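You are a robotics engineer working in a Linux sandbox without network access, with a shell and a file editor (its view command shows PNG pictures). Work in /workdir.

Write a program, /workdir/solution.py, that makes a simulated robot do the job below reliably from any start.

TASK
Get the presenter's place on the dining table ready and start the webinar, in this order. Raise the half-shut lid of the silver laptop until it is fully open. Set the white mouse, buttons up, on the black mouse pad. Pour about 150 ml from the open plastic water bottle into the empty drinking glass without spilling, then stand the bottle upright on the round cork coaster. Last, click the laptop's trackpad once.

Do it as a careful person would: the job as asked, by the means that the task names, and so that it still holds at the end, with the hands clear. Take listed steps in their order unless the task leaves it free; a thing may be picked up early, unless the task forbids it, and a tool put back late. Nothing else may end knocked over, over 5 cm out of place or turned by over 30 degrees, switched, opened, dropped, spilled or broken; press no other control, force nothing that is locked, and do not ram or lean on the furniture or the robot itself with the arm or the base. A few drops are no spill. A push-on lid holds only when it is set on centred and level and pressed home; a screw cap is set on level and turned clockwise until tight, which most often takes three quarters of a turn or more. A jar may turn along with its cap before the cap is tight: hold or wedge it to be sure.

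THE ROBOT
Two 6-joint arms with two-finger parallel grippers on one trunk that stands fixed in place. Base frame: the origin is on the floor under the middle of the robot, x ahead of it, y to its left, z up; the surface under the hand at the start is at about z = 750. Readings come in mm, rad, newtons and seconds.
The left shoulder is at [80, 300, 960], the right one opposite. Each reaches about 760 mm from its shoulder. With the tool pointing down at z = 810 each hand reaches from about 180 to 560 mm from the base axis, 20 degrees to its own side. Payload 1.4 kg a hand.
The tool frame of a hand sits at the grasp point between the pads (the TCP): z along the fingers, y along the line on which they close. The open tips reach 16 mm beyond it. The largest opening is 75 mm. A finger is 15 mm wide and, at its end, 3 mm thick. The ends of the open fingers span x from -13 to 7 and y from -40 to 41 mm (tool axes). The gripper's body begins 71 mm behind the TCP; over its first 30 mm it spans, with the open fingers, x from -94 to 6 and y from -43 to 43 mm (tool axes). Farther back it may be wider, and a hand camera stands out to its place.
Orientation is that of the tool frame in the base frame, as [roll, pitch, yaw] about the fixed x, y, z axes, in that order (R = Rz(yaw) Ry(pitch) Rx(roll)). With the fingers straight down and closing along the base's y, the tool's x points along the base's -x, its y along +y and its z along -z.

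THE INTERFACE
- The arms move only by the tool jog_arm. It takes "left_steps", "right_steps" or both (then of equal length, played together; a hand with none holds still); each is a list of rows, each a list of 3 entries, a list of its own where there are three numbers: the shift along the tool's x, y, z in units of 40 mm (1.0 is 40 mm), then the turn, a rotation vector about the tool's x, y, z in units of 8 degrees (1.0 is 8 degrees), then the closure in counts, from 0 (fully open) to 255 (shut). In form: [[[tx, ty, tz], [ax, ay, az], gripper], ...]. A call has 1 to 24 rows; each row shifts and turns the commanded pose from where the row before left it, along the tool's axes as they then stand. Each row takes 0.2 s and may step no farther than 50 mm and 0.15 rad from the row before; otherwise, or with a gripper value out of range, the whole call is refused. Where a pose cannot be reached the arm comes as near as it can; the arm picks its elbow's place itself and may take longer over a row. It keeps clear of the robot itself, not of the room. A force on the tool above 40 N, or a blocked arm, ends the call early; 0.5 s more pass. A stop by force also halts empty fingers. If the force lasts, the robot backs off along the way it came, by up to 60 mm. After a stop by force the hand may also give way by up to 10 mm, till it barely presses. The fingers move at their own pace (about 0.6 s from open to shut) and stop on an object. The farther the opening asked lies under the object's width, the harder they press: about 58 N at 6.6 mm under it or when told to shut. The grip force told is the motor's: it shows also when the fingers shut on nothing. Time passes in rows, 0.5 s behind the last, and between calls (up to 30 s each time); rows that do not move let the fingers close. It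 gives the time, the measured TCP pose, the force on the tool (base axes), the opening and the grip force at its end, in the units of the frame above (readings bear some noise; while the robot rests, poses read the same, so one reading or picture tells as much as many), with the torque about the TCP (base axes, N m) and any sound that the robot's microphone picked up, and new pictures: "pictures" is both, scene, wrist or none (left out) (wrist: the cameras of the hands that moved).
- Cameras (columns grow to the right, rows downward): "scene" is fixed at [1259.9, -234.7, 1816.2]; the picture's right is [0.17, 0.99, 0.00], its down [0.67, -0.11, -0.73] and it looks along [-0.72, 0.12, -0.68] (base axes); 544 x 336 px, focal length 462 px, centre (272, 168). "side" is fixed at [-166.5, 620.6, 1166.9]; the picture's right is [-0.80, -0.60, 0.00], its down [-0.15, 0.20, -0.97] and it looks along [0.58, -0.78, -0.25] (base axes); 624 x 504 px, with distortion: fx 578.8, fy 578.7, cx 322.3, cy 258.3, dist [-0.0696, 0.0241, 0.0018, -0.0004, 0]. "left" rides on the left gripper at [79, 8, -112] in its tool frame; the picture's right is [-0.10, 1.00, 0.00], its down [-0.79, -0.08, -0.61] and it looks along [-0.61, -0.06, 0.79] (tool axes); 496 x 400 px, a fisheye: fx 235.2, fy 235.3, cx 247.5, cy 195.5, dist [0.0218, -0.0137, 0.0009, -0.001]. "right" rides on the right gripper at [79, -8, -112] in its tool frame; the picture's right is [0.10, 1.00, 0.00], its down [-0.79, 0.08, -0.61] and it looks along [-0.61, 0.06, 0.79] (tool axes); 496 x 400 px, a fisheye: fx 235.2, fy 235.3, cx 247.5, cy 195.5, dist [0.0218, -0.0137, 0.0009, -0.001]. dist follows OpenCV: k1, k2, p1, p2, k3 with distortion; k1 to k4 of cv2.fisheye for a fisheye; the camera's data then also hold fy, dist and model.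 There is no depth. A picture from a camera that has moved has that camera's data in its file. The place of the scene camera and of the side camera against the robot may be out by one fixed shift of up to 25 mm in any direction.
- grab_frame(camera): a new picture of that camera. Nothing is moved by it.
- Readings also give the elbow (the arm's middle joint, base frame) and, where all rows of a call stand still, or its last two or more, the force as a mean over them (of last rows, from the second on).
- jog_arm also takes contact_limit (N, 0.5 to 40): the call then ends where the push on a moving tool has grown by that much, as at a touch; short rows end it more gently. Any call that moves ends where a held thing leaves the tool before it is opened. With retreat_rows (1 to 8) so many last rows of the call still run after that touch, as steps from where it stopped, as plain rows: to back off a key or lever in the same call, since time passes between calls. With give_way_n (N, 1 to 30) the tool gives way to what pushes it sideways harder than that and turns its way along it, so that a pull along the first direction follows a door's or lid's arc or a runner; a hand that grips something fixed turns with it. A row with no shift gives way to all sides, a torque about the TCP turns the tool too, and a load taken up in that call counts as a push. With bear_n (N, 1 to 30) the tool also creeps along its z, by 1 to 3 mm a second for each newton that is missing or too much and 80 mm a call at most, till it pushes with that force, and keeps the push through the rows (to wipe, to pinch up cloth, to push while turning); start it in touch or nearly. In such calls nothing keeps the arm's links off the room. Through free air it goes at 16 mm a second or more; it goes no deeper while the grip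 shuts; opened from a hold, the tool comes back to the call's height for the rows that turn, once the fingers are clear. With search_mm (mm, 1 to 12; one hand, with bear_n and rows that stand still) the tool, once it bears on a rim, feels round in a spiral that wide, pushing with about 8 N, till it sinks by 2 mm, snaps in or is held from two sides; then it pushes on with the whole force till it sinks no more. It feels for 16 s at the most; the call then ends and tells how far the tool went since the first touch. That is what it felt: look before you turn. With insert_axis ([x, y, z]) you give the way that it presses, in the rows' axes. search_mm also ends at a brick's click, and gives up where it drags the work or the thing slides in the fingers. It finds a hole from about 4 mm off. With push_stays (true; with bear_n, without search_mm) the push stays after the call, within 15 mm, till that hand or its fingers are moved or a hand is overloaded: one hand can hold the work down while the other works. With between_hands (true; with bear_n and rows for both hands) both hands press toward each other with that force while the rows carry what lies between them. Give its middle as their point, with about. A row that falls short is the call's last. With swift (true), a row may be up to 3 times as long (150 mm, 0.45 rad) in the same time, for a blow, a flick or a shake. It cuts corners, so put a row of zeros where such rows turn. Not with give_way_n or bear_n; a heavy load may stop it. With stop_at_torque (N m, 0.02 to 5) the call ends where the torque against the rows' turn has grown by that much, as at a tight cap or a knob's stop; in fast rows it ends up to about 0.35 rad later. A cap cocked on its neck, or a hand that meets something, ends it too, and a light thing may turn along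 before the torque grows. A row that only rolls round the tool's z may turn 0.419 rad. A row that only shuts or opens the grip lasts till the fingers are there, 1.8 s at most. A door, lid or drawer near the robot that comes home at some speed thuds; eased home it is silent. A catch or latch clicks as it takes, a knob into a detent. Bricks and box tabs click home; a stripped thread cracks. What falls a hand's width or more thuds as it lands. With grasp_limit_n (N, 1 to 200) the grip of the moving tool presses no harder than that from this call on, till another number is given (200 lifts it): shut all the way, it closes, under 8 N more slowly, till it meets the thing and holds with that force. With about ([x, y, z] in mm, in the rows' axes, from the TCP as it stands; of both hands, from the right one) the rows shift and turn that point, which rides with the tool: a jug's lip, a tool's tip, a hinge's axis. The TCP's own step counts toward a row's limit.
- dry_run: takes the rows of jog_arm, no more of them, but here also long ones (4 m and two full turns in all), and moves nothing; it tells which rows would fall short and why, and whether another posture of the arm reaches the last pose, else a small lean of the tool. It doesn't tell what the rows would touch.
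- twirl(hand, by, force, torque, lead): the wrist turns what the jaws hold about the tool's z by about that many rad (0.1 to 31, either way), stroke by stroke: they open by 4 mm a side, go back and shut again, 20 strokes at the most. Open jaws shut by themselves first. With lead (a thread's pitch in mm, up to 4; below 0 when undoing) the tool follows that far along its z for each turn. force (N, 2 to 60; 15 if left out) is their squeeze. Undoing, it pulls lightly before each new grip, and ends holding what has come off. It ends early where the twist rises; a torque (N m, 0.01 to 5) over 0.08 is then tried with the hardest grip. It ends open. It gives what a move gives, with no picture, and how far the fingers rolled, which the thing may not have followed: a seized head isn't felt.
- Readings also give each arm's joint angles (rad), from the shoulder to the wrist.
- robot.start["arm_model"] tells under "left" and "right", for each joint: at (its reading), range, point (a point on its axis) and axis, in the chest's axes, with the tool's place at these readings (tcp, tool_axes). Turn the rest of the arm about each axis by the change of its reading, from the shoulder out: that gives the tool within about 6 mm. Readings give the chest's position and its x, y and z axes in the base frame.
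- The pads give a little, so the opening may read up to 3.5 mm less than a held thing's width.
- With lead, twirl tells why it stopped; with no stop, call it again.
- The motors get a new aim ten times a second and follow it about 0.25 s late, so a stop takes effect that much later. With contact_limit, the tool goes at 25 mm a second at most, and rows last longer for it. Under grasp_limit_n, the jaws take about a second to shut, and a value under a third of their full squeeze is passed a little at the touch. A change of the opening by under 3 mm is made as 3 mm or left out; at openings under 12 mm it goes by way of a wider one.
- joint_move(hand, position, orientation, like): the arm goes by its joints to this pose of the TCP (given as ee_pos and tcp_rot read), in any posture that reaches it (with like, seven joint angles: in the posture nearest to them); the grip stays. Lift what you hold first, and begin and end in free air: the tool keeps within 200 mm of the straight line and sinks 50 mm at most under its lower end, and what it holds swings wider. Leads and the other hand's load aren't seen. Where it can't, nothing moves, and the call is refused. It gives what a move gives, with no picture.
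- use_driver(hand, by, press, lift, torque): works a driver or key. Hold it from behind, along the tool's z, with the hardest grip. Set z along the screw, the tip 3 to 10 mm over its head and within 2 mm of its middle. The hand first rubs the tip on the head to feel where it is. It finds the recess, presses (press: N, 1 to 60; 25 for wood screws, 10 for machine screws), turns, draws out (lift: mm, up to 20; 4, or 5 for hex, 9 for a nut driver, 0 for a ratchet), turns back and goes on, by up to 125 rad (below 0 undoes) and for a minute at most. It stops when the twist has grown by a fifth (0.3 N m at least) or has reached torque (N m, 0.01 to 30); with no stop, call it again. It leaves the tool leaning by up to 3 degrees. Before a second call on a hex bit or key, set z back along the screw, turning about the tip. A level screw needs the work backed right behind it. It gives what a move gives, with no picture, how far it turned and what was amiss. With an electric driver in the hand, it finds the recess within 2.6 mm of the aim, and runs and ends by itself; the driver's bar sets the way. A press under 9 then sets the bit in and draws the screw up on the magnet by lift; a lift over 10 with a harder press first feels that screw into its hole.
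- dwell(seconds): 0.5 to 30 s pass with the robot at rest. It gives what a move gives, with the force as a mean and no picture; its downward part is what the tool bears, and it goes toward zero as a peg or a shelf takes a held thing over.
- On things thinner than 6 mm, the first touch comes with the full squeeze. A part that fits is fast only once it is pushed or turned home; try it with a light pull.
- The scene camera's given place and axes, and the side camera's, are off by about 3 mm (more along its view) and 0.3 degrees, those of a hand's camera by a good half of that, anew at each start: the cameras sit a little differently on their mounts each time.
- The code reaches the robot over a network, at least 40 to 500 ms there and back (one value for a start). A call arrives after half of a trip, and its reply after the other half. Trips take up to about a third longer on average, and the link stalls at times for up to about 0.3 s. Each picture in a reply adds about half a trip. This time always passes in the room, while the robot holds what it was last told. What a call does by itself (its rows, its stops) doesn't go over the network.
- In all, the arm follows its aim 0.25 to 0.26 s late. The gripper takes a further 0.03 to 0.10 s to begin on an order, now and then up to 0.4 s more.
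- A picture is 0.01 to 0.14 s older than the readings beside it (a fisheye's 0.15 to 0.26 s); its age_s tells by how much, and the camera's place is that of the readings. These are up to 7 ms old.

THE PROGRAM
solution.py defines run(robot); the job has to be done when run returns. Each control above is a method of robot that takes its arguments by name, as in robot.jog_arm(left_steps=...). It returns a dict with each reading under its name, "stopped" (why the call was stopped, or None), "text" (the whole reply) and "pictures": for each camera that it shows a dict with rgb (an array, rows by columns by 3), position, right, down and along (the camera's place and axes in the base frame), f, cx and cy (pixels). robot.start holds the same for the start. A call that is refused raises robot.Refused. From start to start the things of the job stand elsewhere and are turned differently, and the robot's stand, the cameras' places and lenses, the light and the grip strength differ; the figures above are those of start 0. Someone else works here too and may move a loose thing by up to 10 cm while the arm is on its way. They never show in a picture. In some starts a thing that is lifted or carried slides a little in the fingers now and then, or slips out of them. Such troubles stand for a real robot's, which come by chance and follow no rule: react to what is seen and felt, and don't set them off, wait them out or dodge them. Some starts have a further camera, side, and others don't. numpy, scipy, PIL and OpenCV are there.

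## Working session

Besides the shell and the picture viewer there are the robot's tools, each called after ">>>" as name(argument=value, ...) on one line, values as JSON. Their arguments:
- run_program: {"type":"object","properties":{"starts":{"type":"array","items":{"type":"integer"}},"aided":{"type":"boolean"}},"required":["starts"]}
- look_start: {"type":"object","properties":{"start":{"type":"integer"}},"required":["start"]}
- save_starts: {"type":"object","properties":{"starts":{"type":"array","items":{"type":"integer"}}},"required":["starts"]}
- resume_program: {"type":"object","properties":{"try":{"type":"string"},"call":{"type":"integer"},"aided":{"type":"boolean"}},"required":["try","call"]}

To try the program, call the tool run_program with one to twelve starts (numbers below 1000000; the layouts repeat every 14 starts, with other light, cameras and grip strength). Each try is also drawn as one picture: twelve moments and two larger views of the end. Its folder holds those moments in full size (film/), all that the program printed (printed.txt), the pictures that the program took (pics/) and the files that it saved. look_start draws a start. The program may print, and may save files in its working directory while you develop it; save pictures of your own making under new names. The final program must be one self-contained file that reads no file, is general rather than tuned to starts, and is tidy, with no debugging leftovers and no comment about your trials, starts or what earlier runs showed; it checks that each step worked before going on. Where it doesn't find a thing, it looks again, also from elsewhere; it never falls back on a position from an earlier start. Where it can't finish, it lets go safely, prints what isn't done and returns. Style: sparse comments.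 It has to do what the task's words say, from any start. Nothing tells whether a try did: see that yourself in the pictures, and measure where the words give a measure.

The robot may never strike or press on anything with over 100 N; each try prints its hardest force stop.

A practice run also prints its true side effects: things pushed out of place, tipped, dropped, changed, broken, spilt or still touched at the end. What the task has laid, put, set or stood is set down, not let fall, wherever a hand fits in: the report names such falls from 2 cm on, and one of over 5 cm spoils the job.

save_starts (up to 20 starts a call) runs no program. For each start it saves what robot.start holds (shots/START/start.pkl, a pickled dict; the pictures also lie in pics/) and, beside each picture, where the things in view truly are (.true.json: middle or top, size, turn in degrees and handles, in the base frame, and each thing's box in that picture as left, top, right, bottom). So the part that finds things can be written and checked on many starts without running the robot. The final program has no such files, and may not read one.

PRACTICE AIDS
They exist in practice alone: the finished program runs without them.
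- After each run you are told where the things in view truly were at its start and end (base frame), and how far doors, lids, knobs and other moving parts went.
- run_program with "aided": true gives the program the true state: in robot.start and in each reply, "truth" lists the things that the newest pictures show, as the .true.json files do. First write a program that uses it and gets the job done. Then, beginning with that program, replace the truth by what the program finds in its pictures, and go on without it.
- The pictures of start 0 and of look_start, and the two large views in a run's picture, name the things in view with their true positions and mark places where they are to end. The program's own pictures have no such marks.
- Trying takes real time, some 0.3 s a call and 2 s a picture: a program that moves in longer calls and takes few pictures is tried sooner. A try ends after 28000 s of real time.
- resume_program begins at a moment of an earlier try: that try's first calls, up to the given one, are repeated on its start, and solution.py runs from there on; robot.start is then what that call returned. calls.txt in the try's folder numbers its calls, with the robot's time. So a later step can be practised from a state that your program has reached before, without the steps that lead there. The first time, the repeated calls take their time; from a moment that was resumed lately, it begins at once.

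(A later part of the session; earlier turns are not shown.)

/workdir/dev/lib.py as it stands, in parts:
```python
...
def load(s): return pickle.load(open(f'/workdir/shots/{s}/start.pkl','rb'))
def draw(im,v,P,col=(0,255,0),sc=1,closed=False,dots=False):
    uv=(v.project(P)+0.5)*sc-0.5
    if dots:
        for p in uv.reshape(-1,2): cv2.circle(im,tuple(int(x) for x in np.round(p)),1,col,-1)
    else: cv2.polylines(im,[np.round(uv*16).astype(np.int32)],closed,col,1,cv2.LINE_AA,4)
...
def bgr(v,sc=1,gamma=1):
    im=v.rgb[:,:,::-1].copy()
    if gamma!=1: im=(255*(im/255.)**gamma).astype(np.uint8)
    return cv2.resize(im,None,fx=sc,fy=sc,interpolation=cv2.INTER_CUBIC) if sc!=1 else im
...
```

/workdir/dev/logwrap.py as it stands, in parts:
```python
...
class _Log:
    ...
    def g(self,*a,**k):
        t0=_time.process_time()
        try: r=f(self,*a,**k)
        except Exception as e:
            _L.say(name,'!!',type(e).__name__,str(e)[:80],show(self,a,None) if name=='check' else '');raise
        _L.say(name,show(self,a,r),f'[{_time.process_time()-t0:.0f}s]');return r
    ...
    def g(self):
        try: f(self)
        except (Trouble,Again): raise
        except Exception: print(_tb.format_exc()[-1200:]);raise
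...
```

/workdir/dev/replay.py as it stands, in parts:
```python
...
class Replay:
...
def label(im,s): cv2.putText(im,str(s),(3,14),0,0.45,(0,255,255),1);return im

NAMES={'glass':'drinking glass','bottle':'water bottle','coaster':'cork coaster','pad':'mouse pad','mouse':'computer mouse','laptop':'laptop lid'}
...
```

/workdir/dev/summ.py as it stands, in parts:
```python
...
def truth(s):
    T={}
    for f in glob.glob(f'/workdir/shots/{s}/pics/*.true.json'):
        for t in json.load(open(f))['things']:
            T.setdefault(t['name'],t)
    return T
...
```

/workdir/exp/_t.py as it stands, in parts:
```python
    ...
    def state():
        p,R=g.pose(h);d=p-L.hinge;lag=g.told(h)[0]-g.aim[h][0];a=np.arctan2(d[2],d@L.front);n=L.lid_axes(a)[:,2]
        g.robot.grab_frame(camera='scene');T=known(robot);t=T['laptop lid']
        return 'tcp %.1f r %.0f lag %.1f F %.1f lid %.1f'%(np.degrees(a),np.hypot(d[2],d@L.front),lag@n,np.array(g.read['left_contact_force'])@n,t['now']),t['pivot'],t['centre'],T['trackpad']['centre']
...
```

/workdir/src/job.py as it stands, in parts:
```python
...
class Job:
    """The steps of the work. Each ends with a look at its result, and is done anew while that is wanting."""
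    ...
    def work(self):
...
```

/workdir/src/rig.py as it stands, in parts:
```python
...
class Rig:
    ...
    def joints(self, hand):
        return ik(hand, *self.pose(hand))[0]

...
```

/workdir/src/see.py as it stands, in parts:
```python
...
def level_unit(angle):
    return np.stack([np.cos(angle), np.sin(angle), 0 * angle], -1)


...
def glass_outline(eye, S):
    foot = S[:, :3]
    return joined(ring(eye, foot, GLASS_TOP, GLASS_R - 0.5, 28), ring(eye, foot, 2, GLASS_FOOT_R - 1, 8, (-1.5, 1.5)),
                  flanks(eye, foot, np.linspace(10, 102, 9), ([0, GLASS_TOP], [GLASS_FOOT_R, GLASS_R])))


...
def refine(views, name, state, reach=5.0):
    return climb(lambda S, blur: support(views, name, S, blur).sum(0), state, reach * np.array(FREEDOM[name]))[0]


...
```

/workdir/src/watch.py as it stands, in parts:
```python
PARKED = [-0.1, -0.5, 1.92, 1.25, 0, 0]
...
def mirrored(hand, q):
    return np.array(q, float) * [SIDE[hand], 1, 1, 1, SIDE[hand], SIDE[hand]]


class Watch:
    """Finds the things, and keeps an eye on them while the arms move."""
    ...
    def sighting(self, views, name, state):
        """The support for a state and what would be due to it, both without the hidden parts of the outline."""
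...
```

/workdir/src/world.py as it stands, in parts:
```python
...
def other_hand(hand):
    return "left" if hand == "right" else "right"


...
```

```bash
cd /workdir && cat dev/grips.py; sed -n 1,40p dev/lib.py; sed -n 1,30p src/calib.py
```

```text
# replays runs and caches all pictures taken while the bottle is held, with the hand's pose
exec(open('/workdir/dev/replay.py').read())
for run in sys.argv[1:]:
    rob=Replay(run);job=Job(rob);out=[];look=Rig.look
    def spy(s,name):
        v=look(s,name)
        if job.thing=='bottle':
            out.append((len(rob.log)-1,name,dict(v.__dict__,grey=None,edges={}),s.pose(job.hand),job.grip,job.hand))
        return v
    Rig.look=spy
    try: job.work()
    except Exception as e: print(run,'ended',repr(e)[:80])
    Rig.look=look
    pickle.dump(out,open(f'/workdir/cache/grips_{run}.pkl','wb'));print(run,len(out),len(rob.log),len(rob.old))
import sys,pickle,json,glob,os,time
for f in open('/workdir/src/ORDER').read().split():
    if os.path.exists(f'/workdir/src/{f}.py'): exec(compile(open(f'/workdir/src/{f}.py').read(),f'/workdir/src/{f}.py','exec'))
np.set_printoptions(precision=3,suppress=True,linewidth=200)
sys.path.insert(0,'/workdir/dev')
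from summ import truth
from mont import mont
def load(s): return pickle.load(open(f'/workdir/shots/{s}/start.pkl','rb'))
def draw(im,v,P,col=(0,255,0),sc=1,closed=False,dots=False):
    uv=(v.project(P)+0.5)*sc-0.5
    if dots:
        for p in uv.reshape(-1,2): cv2.circle(im,tuple(int(x) for x in np.round(p)),1,col,-1)
    else: cv2.polylines(im,[np.round(uv*16).astype(np.int32)],closed,col,1,cv2.LINE_AA,4)
def circ(c,r,z,n=48):
    a=np.linspace(0,2*np.pi,n); return np.stack([c[0]+r*np.cos(a),c[1]+r*np.sin(a),np.full(n,z)],-1)
def draw_truth(im,v,T,sc=1):
    if 'cork coaster' in T: draw(im,v,circ(T['cork coaster']['centre'],50,756),sc=sc)
    if 'water bottle' in T:
        c=T['water bottle']['centre']
        for r,z in((32,755),(14,963)): draw(im,v,circ(c,r,z),sc=sc)
    if 'drinking glass' in T:
        c=T['drinking glass']['centre']
        for r,z in((28,750),(35.5,860)): draw(im,v,circ(c,r,z),sc=sc)
    if 'computer mouse' in T:
        t=T['computer mouse'];R=rot(2,np.radians(t['yaw']));draw(im,v,np.array([[-29,-51,0],[29,-51,0],[29,51,0],[-29,51,0]])@R.T+t['centre'],sc=sc,closed=True)
    if 'laptop lid' in T:
        t=T['laptop lid'];a=unit(t['axis']);n=np.cross(UP,a);an=np.radians(t['now']);e=n*np.cos(an)+UP*np.sin(an);p=np.array(t['pivot'])
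        def rect(e,p):
            c=[p-176*a,p+176*a,p+176*a+243*e,p-176*a+243*e,p-176*a]
            return np.concatenate([np.linspace(c[i],c[i+1],20) for i in range(4)])
        draw(im,v,rect(e,p),sc=sc);draw(im,v,rect(n,p+[0,0,3]),sc=sc)
def load_views(run):
    log=pickle.load(open(f'/workdir/runs/{run}/log.pkl','rb'));V=[];last=None
    for n,(name,k,r) in enumerate(log):
        if 'left_joint angles' in r: last=r
        for c,p in r.get('pictures',{}).items():
            if c in SIDE:
                v=View(p,c,from_reading(c,last[c+'_joint angles']),0.45 if last[c+'_grasp_force']>5 and c=='right' and last[c+'_finger_gap']>40 else 0.,last[c+'_finger_gap'])
            else: v=View(p)
            v.name=c;v.truth=r.get('truth');v.reading=last;v.call=n
CELL, PATCH = 2.0, 18
GRID = np.stack(np.meshgrid(np.arange(100, 940, CELL), np.arange(-620, 520, CELL), TABLE, indexing="ij"), -1)[:, :, 0]
JOINT_SLACK = np.radians([0.15, 0.08, 0.1, 0.2, 0.25, 0.3])


class ArmError:
    """How far an arm lies from its readings: joint offsets, joint give, shift at home, camera shift and turn."""

    USUAL = np.r_[np.zeros(6), np.radians([0, 0.08, 0.1, 0.7, 0.5, 0.5]), np.zeros(9)]
    SPREAD = np.r_[np.radians([1.2, 1.2, 1.8, 3, 2, 4, 0.01, 0.05, 0.08, 0.4, 0.5, 0.5]), 2, 2, 2, 1.3, 1.3, 1.3, np.radians([0.25] * 3)]

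    def __init__(self, hand, home, x):
        self.hand, self.home, self.x = hand, home, x

    def bend(self, q, load):
        return self.x[:6] + self.x[6:12] * gravity_torque(self.hand, q, load)

    def shift(self):
        return self.x[12:15] + fk(self.hand, self.home)[0] - fk(self.hand, self.home + self.x[:6])[0]

    def pose(self, q, load, slack=0.0):
        p, R = fk(self.hand, q + self.bend(q, load) + slack)
        return p + self.shift(), R

    def place(self, view):
        """Puts a hand camera where the model has it; gives the change of its pose by the model and by its joints."""
        p0, R0 = fk(self.hand, view.q)
        p, R = view.tool = self.pose(view.q, view.load, view.slack)
        view.pos = p + R @ (R0.T @ (view.told[0] - p0) + self.x[15:18])
        view.R = R @ expm(self.x[18:]) @ R0.T @ view.told[1]
```

```bash
cd /workdir && cat dev/replay.py; sed -n 30,180p src/calib.py
```

```text
# replays a run offline through the current solution.py; usage: exec then replay(run)
exec(open('/workdir/dev/lib.py').read())
class Replay:
    class Refused(Exception): pass
    def __init__(s,run):
        s.old=pickle.load(open(f'/workdir/runs/{run}/log.pkl','rb'));s.start=s.old[0][2];s.log=[s.old[0]];s.notes=[]
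    def __getattr__(s,name):
        def call(**k):
            s.log.append(s.old[len(s.log)]);assert s.log[-1][0]==name,(len(s.log),name);return s.log[-1][2]
        return call
def aims(run):
    log=pickle.load(open(f'/workdir/runs/{run}/log.pkl','rb'));r=log[0][2];out=[]
    told=lambda r,h:(np.array(r[h+'_ee_pos']),Rotation.from_euler('xyz',r[h+'_tcp_rot']).as_matrix())
    A={h:told(r,h) for h in SIDE}
    for n,(name,k,r) in enumerate(log):
        if name=='joint_move': A[k['hand']]=(np.array(k['position']),Rotation.from_euler('xyz',k['orientation']).as_matrix())
        if name!='jog_arm':continue
        for h in SIDE:
            if h+'_steps' in k:
                p,R=A[h]
                for t,w,_ in k[h+'_steps']: p=p+R@np.array(t)*40;R=R@expm(np.array(w)*np.radians(8))
                A[h]=(p,R) if not r['stopped'] else told(r,h)
                out.append((n,h,(p,R),told(r,h),r,k))
    return out
def tr(r): return {t['name']:t for t in (r.get('truth') or [])}
def homes(V): return {v.hand:v.q for v in V[:4] if v.hand}
def calibrated(run,nsurvey=15):
    V=load_views(run);cal=Calibration(homes(V));cal.survey(V[:nsurvey] if V[3].name=='side' else V[:nsurvey-1]);n=nsurvey if V[3].name=='side' else nsurvey-1
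    for v in V[n:]: cal.register(v)
    return V,cal
RUNS=sorted([os.path.basename(p) for p in glob.glob('/workdir/runs/00[89]_start*')],key=lambda r:int(r.split('start')[1]))
def cached(run):
    f=f'/workdir/cache/{run}.pkl'
    if not os.path.exists(f):
        V,cal=calibrated(run)
        try: notes=dict((c,n) for n,c in pickle.load(open(f'/workdir/runs/{run}/notes.pkl','rb')))
        except Exception: notes={}
        T={}
        for v in V:
            v.note=notes.get(v.call);T=dict(T,**{t['name']:t for t in v.truth or []});v.T=T;v.reading={k:x for k,x in v.reading.items() if k not in('pictures','truth')}
        pickle.dump(([dict(v.__dict__,grey=None) for v in V],cal.x,cal.grain,cal.known),open(f,'wb'))
    D,x,grain,known=pickle.load(open(f,'rb'));V=[]
    for d in D:
        v=View.__new__(View);v.__dict__.update(d);v.edges={};v.grey=v.rgb.astype(np.float32).mean(-1);V.append(v)
    cal=Calibration(homes(V));cal.x[:]=x;cal.grain,cal.known=grain,known
    return V,cal
def upright(v,c,size=(150,170),px=0.5,gamma=0.7):
    c=np.array(c,float);d=unit(c-v.pos);r=unit(np.cross(d,UP));u=np.cross(r,d)
    a,b=np.meshgrid(np.arange(-size[0]/2,size[0]/2,px),np.arange(size[1]/2,-size[1]/2,-px))
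    uv=v.project(c+a[...,None]*r+b[...,None]*u).astype(np.float32)
    return cv2.remap(bgr(v,1,gamma),uv,None,cv2.INTER_CUBIC)
def label(im,s): cv2.putText(im,str(s),(3,14),0,0.45,(0,255,255),1);return im

NAMES={'glass':'drinking glass','bottle':'water bottle','coaster':'cork coaster','pad':'mouse pad','mouse':'computer mouse','laptop':'laptop lid'}
def true_state(T,name):
    t=T[NAMES[name]]
    if name=='laptop': return laptop_from(t).state
    s=np.r_[t['centre'][:2],750.]
    return np.r_[s,np.radians(t['yaw']+(90 if name=='mouse' else 60))] if name in('mouse','pad') else s
def err(name,s,T):
    d=s-true_state(T,name)
    if name=='laptop': d[2]=(d[2]+np.pi)%(2*np.pi)-np.pi;d[2:]=np.degrees(d[2:]);return d.round(1).tolist()
    if len(d)==4: m=np.pi if name=='mouse' else 2*np.pi;d[3]=np.degrees((d[3]+m/2)%m-m/2)
    return np.delete(d,2).round(1).tolist()
        view.R = R @ expm(self.x[18:]) @ R0.T @ view.told[1]
        axes, points = joint_axes(self.hand, view.q)
        by_joint = np.vstack([np.cross(axes, view.pos - points).T, axes.T])
        by_model = np.hstack([by_joint, by_joint * gravity_torque(self.hand, view.q, view.load), np.zeros((6, 9))])
        axes, points = joint_axes(self.hand, self.home)
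        by_model[:3, :6] -= np.cross(axes, fk(self.hand, self.home)[0] - points).T
        by_model[:3, 12:15], by_model[:3, 15:18], by_model[3:, 18:] = np.eye(3), R, R
        return by_model, by_joint


def table_texture(view):
    """The table's grain seen from above, where it shows, and how coarsely (mm a pixel)."""
    d = GRID - view.pos
    coarse = (d ** 2).sum(-1) / np.abs(d[..., 2]) / view.f[0]
    uv = view.project(GRID)
    grey = lookup(cv2.GaussianBlur(view.grey, (0, 0), 0.7), uv)
    seen = (lookup(view.free, uv, True) > 0) & (coarse < 5)
    if seen.sum() < 500:
        return grey * 0, grey * 0, coarse
    dark = (view.grey < 1.9 * np.percentile(grey[seen], 35) + 5) & (view.free > 0)
    ok = (seen & (lookup(cv2.erode(dark.astype(np.uint8), np.ones((5, 5), np.uint8)), uv, True) > 0)).astype(np.float32)
    log = np.log(grey + 8) * ok
    fine, broad = (cv2.GaussianBlur(log, (0, 0), s) / (cv2.GaussianBlur(ok, (0, 0), s) + 1e-3) for s in (1, 7))
    band = (fine - broad) * ok
    return np.clip(band / (1.5 * np.median(np.abs(band[seen])) + 1e-3), -2, 2).astype(np.float32), ok, coarse


def patch_shift(reference, image, i, j, reach):
    i0, j0 = max(i - PATCH - reach, 0), max(j - PATCH - reach, 0)
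    score = cv2.matchTemplate(image[i0:i + PATCH + reach + 1, j0:j + PATCH + reach + 1],
                              reference[i - PATCH:i + PATCH + 1, j - PATCH:j + PATCH + 1], cv2.TM_CCOEFF_NORMED)
    _, best, _, (b, a) = cv2.minMaxLoc(score)
    if best < 0.55 or a in (0, score.shape[0] - 1) or b in (0, score.shape[1] - 1):
        return None
    di, dj = (0.5 * (s[0] - s[2]) / min(s[0] - 2 * s[1] + s[2], -1e-6) for s in (score[a - 1:a + 2, b], score[a, b - 1:b + 2]))
    return CELL * np.array([i0 + a + PATCH + di - i, j0 + b + PATCH + dj - j, 0])


class Calibration:
    """Finds the cameras' true places, and so the arms' errors, from the grain of the table top."""

    def __init__(self, homes):
        self.x = np.tile(ArmError.USUAL, 2)
        self.info = np.diag(np.tile(ArmError.SPREAD, 2) ** -2.0)
        self.arm = {hand: ArmError(hand, homes[hand], self.x[21 * k:21 * k + 21]) for k, hand in enumerate(SIDE)}
        self.grain = self.known = None

    def place(self, view):
        if view.hand:
            return self.arm[view.hand].place(view)
        view.pos, view.R = view.told[0] + view.slack[:3], expm(view.slack[3:]) @ view.told[1]
        return None, np.eye(6)

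    def survey(self, views):
        """Makes the views agree on a map of the grain; that map is the frame of all places from then on."""
        for view in views:
            self.place(view)
        usual = self.x.copy()
        for reach, scales in ((26, (30, 20, 10, 6, 4, 3)), (12, (8, 4, 2)), (5, (3, 2, 2)), (3, (2, 2))):
            self._adjust(views, self._match(views, reach, None), scales, usual, True)
        good = [table_texture(view) for view in views if view.matched >= 8]
        if not good:
            return False
        weight = np.array([ok / np.maximum(coarse, 1.5) for _, ok, coarse in good], np.float32)
        self.grain = (np.array([t[0] for t in good]) * weight).sum(0) / (weight.sum(0) + 0.1)
        self.known = (weight.sum(0) > 0.3).astype(np.float32)
        drift = np.zeros((3, 2, 21))
        drift[0, :, 12] = drift[1, :, 13] = 10
        drift[2, :, 0], drift[2, :, 12] = 0.01, (-3, 3)
        drift = drift.reshape(3, 42)
        self.info = np.linalg.inv(np.linalg.inv(self.info) + drift.T @ drift)
        self.info = self._adjust(views, self._match(views, 3, self.grain), (2, 2), usual, False)
        return True

    def register(self, view):
        self.place(view)
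        before = self.x.copy()
        for reach, scales in ((7, (8, 4, 2)), (3, (2, 2))):
            info = self._adjust([view], self._match([view], reach, self.grain), scales, before, False)
        if view.matched >= 8:
            self.info = info
        else:
            self.x[:], view.slack = before, np.zeros(6)
            self.place(view)

    def _match(self, views, reach, grain):
        textures = [table_texture(view) for view in views]
        box = (2 * PATCH + 1,) * 2
        cover = np.array([cv2.blur(ok if grain is None else ok * self.known, box) for _, ok, _ in textures])
        step = 22 if grain is None else 15
        found = []
        for n, (i, j) in enumerate(itertools.product(*(range(PATCH, size - PATCH, step) for size in GRID.shape[:2]))):
            seeing = np.nonzero(cover[:, i, j] > 0.7)[0]
            if len(seeing) < (2 if grain is None else 1):
                continue
            first = min(seeing, key=lambda k: max(textures[k][2][i, j], 1.5) / cover[k, i, j] ** 3)
            for k in seeing:
                shift = patch_shift(textures[first][0] if grain is None else grain, textures[k][0], i, j, reach)
                if shift is not None:
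                    bearing = (GRID[i, j] + shift - views[k].pos) @ views[k].R
                    found.append(np.r_[n, k, 0.4 + 0.25 * textures[k][2][i, j], GRID[i, j, :2], bearing])
        return np.array(found).reshape(-1, 8)

    def _adjust(self, views, found, scales, prior, loose):
        """Robust least squares on where matched patches land; loose patches have no known place."""
        _, spot = np.unique(found[:, 0], return_inverse=True)
        k, noise, bearing = found[:, 1].astype(int), found[:, 2], found[:, 5:]
        n, m = 42 + 6 * len(views), len(k)
        w = noise ** -2.0
        for scale in scales:
            chain_rule, info, pull = np.zeros((len(views), 6, n)), np.zeros((n, n)), np.zeros(n)
            info[:42, :42], pull[:42] = self.info, self.info @ (self.x - prior)
            for a, view in enumerate(views):
                s = slice(42 + 6 * a, 48 + 6 * a)
                by_model, chain_rule[a, :, s] = self.place(view)
                if view.hand:
                    first = 21 * list(SIDE).index(view.hand)
                    chain_rule[a, :, first:first + 21] = by_model
                stiff = (JOINT_SLACK if view.hand else np.array([15, 15, 15, 0.004, 0.004, 0.004])) ** -2.0
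                info[s, s], pull[s] = np.diag(stiff), stiff * view.slack
                view.matched = 0
            if not m:
                break
            origin = np.array([v.pos for v in views])[k]
            d = np.einsum("nij,nj->ni", np.array([v.R for v in views])[k], bearing)
            ray = d * ((TABLE - origin[:, 2]) / d[:, 2])[:, None]
            hit = (origin + ray)[:, :2]
            for _ in range(3):
                middle = np.stack([np.bincount(spot, w * c) / np.bincount(spot, w) for c in hit.T], -1)
                miss = hit - (middle[spot] if loose else found[:, 3:5])
                size = np.linalg.norm(miss, axis=1) / noise
                w = noise ** -2.0 / (1 + (size / scale) ** 2) ** 2
            slide = np.eye(3)[:2] - d[:, :2, None] * UP / d[:, 2, None, None]
            J = (np.concatenate([slide, np.cross(ray[:, None], slide)], -1) @ chain_rule[k]).reshape(2 * m, n)
            weight = np.repeat(w, 2)
            if loose:
                group = sparse.csr_matrix((weight, ((2 * spot[:, None] + [0, 1]).ravel(), np.arange(2 * m))))
                J = J - (group @ J / np.repeat(np.bincount(spot, w), 2)[:, None])[(2 * spot[:, None] + [0, 1]).ravel()]
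            info += 0.4 * (J.T * weight) @ J
            step = -np.linalg.solve(info, pull + 0.4 * J.T @ (weight * miss.ravel()))
            self.x += step[:42]
            shared = np.bincount(spot, size < 2)[spot] > 1 if loose else True
            for a, view in enumerate(views):
                view.slack = view.slack + step[42 + 6 * a:48 + 6 * a]
                view.matched = int(((k == a) & (size < 2) & shared).sum())
                self.place(view)
        return np.linalg.inv(np.linalg.inv(info)[:42, :42])
```

```bash
cd /workdir && export OMP_NUM_THREADS=1 OPENBLAS_NUM_THREADS=1; mkdir -p bak/041 && cp src/*.py bak/041/; cat > dev/r8.py <<'E'
exec(open('/workdir/dev/replay.py').read())
rob=Replay('041_start8');job=Job(rob);tr0=Watch.track;ims=[];keep=[]
def spy(s,views,name,sure):
    r=tr0(s,views,name,sure);n=len(rob.log)-1
    if name=='glass' and n in (289,325,355,386,421,426):
        print(n,'score %.2f due %.2f sure %.2f'%(r.score,r.due,sure),r.state[:2]-s.at['glass'][:2],[(v.hand,round(s.sighting([v],name,r.state).score,2),round(s.sighting([v],name,r.state).due,2),getattr(v,'matched',None)) for v in views],flush=True)
        v=[v for v in views if v.hand=='left'][0];im=bgr(v,1,0.7).copy();draw(im,v,glass_outline(v.pos,s.at['glass'][None])[0][0],dots=True);ims.append(label(im,n))
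        keep.append([dict(v.__dict__,edges={}) for v in views])
        if n==426: raise SystemExit
    return r
Watch.track=spy
try: job.work()
except SystemExit: pass
cv2.imwrite('view/a.png',np.vstack([np.hstack(ims[:3]),np.hstack(ims[3:])]));pickle.dump((keep,job.at,job.rig.cal.x,job.rig.cal.grain,job.rig.cal.known),open('cache/r8.pkl','wb'))
E
time python3 dev/r8.py
```

```text
Trying anew to set the mouse on its pad: the mouse has slipped
Trying anew to pour the water: the bottle has slipped
289 score 0.43 due 0.49 sure 0.96 [ 2.373 -4.559] [(None, np.float64(0.04), np.float64(0.08), None), ('right', np.float64(0.1), np.float64(0.09), 16), ('left', np.float64(0.27), np.float64(0.24), 26), (None, np.float64(0.02), np.float64(0.08), None)]
Trying anew to pour the water: the glass is out of sight
325 score 0.46 due 0.49 sure 0.96 [ 1.843 -0.932] [(None, np.float64(0.04), np.float64(0.08), None), ('right', np.float64(0.09), np.float64(0.09), 15), ('left', np.float64(0.32), np.float64(0.24), 27), (None, np.float64(0.02), np.float64(0.07), None)]
Trying anew to pour the water: the glass is out of sight
355 score 0.45 due 0.49 sure 0.96 [ 1.267 -2.128] [(None, np.float64(0.04), np.float64(0.08), None), ('right', np.float64(0.08), np.float64(0.09), 16), ('left', np.float64(0.31), np.float64(0.24), 40), (None, np.float64(0.02), np.float64(0.07), None)]
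Trying anew to pour the water: the glass is out of sight
386 score 0.47 due 0.49 sure 0.96 [ 2.487 -2.49 ] [(None, np.float64(0.06), np.float64(0.08), None), ('right', np.float64(0.08), np.float64(0.09), 15), ('left', np.float64(0.31), np.float64(0.24), 21), (None, np.float64(0.02), np.float64(0.07), None)]
Trying anew to pour the water: the glass is out of sight
421 score 0.62 due 0.48 sure 0.96 [0.75  0.989] [(None, np.float64(0.03), np.float64(0.08), None), ('right', np.float64(0.12), np.float64(0.09), 17), ('left', np.float64(0.46), np.float64(0.24), 25), (None, np.float64(0.01), np.float64(0.07), None)]
426 score 0.54 due 0.41 sure 0.96 [0.082 0.559] [(None, np.float64(0.04), np.float64(0.08), None), ('right', np.float64(0.05), np.float64(0.03), 41), ('left', np.float64(0.44), np.float64(0.24), 28), (None, np.float64(0.01), np.float64(0.07), None)]Traceback (most recent call last):
  File "/workdir/src/job.py", line 349, in pour
    self.sight_grip(watch.check("glass"))
                    ~~~~~~~~~~~^^^^^^^^^
  File "/workdir/src/watch.py", line 107, in check
    score, _, due, state = self.track(views, name, sure)
                           ~~~~~~~~~~^^^^^^^^^^^^^^^^^^^
  File "/workdir/dev/r8.py", line 9, in spy
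    if n==426: raise SystemExit
               ^^^^^^^^^^^^^^^^
SystemExit

During handling of the above exception, another exception occurred:

Traceback (most recent call last):
  File "/workdir/dev/r8.py", line 12, in <module>
    try: job.work()
         ~~~~~~~~^^
  File "/workdir/src/job.py", line 48, in work
    step()
    ~~~~^^
  File "/workdir/src/job.py", line 354, in pour
    self.sight_grip()
    ~~~~~~~~~~~~~~~^^
  File "/workdir/src/job.py", line 298, in sight_grip
    views = views or [rig.look(name) for name in rig.slack]
                      ~~~~~~~~^^^^^^
  File "/workdir/src/rig.py", line 55, in look
    view = self.snap(name)
  File "/workdir/src/rig.py", line 48, in snap
    view = self.wrap(name, self.robot.grab_frame(camera=name)["pictures"][name])
                           ~~~~~~~~~~~~~~~~~~~~~~~~~~~~~~~~~~~~~~~~~~~~~~^^^^^^
KeyError: 'scene'

real	2m28.168s
user	2m25.237s
sys	0m2.563s
```

View /workdir/view/a.png

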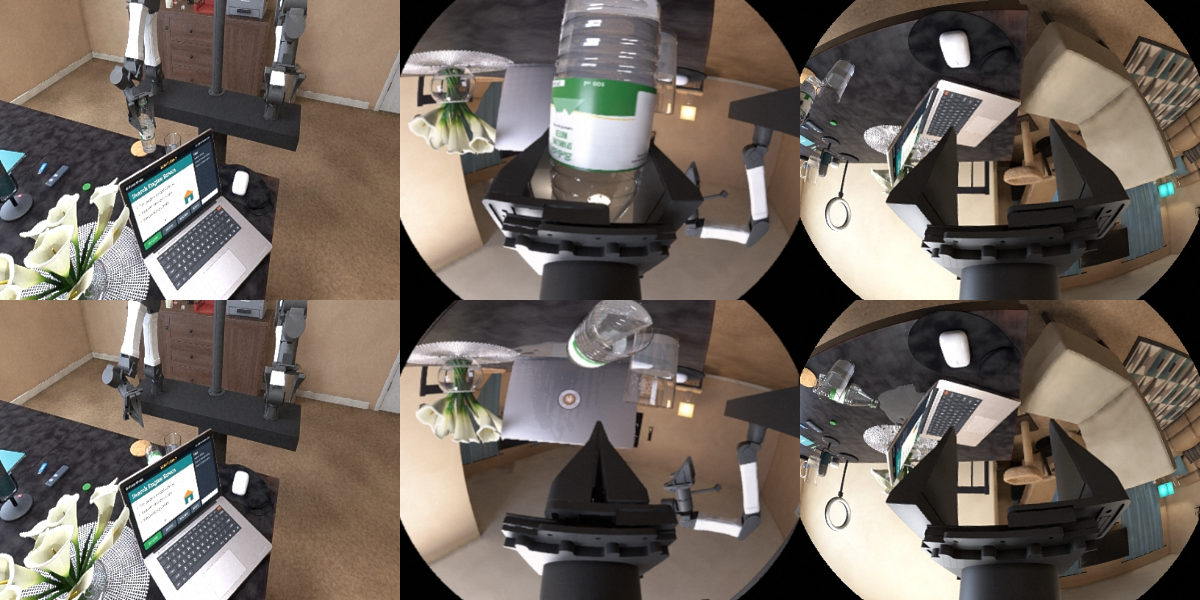

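```bash
cd /workdir && export OMP_NUM_THREADS=1 OPENBLAS_NUM_THREADS=1; cat > dev/r9.py <<'E'
exec(open('/workdir/dev/replay.py').read())
def go(run):
    rob=Replay(run);job=Job(rob);tr0=Watch.track;g=np.random.default_rng(1);out=[]
    def spy(s,views,name,sure):
        r=tr0(s,views,name,sure);n=len(rob.log)-1
        if name=='glass' and job.thing=='bottle' and np.abs(s.rig.joints(other_hand(job.hand))-mirrored(other_hand(job.hand),PARKED)).max()>0.3:
            F=[s.sighting(views,name,refine(views,name,r.state+g.uniform(30,100)*level_unit(np.array(g.uniform(0,6.3))),3)) for _ in range(14)]
            print(run,n,len(views),'true %.2f due %.2f'%(r.score,r.due),' false:',' '.join('%.2f/%.2f'%(f.score,f.due) for f in sorted(F,key=lambda f:-f.score)[:4]),flush=True)
        return r
    Watch.track=spy;bt=globals()['bare_table']
    def spy2(views,places,z=0.0):
        r=bt(views,places,z)
        if z==0: np.save(f'cache/bare_{run}.npy',r)
        return r
    globals()['bare_table']=spy2
    try: job.work()
    except BaseException as e: pass
    Watch.track=tr0;globals()['bare_table']=bt
for run in sys.argv[1:]: go(run)
E
(python3 dev/r9.py 041_start8 041_start4 041_start10 > /tmp/o1 2>&1 & python3 dev/r9.py 041_start0 041_start2 041_start13 > /tmp/o2 2>&1; wait); cat /tmp/o1 /tmp/o2 | grep -v Trying
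python3 - <<'E'
exec(open('/workdir/dev/replay.py').read())
ims=[]
for f in sorted(glob.glob('cache/bare_*.npy')):
    b=np.load(f);T=truth(int(f.split('start')[1][:-4])%14);bl=cv2.blur(b.astype(np.float32),(21,21))
    im=np.dstack([b*120,b*120+(bl>0.7)*100,b*120+(bl>0.25)*60]).astype(np.uint8);im=cv2.resize(im,None,fx=3,fy=3,interpolation=0)
    for n in NAMES.values():
        c=T[n]['centre'];cv2.circle(im,(int((c[1]+620)/8*3),int((c[0]-100)/8*3)),4,(0,0,255),-1)
    ims.append(label(im,f[11:-4]))
cv2.imwrite('view/a.png',np.vstack([np.hstack(ims[:3]),np.hstack(ims[3:6])]))
E
```

```text
041_start8 289 4 true 0.43 due 0.49  false: 0.43/0.41 0.18/0.33 0.16/0.28 0.16/0.80
041_start8 320 4 true 0.45 due 0.48  false: 0.28/0.45 0.27/0.42 0.21/0.48 0.18/0.61
041_start8 325 4 true 0.46 due 0.49  false: 0.22/0.60 0.21/0.25 0.21/0.63 0.17/0.40
041_start8 355 4 true 0.45 due 0.49  false: 0.27/0.60 0.18/0.26 0.16/0.69 0.15/0.32
041_start8 386 4 true 0.47 due 0.49  false: 0.50/0.52 0.39/0.49 0.27/0.52 0.23/0.72
041_start8 416 4 true 0.40 due 0.39  false: 0.21/0.40 0.17/0.47 0.13/0.34 0.13/0.55
041_start8 421 4 true 0.62 due 0.48  false: 0.17/0.72 0.12/0.64 0.11/0.53 0.11/0.49
041_start8 426 4 true 0.54 due 0.41  false: 0.16/0.50 0.10/0.29 0.08/0.58 0.08/0.28
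041_start0 305 4 true 0.79 due 0.78  false: 0.38/0.49 0.36/0.53 0.27/0.81 0.25/0.84
041_start0 310 4 true 0.75 due 0.72  false: 0.47/0.73 0.46/0.58 0.40/0.57 0.36/0.59
```

View /workdir/view/a.png

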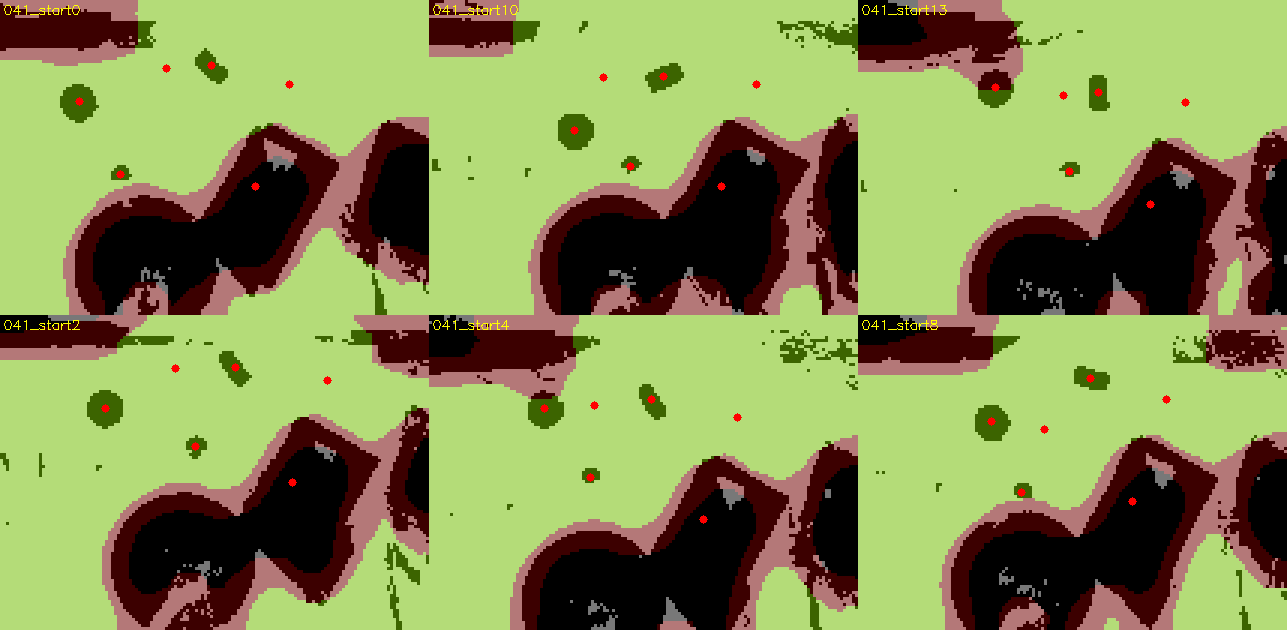

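```bash
cd /workdir && export OMP_NUM_THREADS=1 OPENBLAS_NUM_THREADS=1; sed -i 's/except SystemExit: pass/except BaseException: pass/' dev/r8.py; sed -i "s/im=bgr(v,1,0.7).copy();draw(im,v,glass_outline(v.pos,s.at\['glass'\]\[None\])\[0\]\[0\],dots=True)/im=bgr(v,1,0.7).copy();draw(im,v,glass_outline(v.pos,r.state[None])[0][0][::2],dots=True);im=im[:300,50:450].copy()/" dev/r8.py; python3 dev/r8.py > /dev/null
```

```text
(no output)
```

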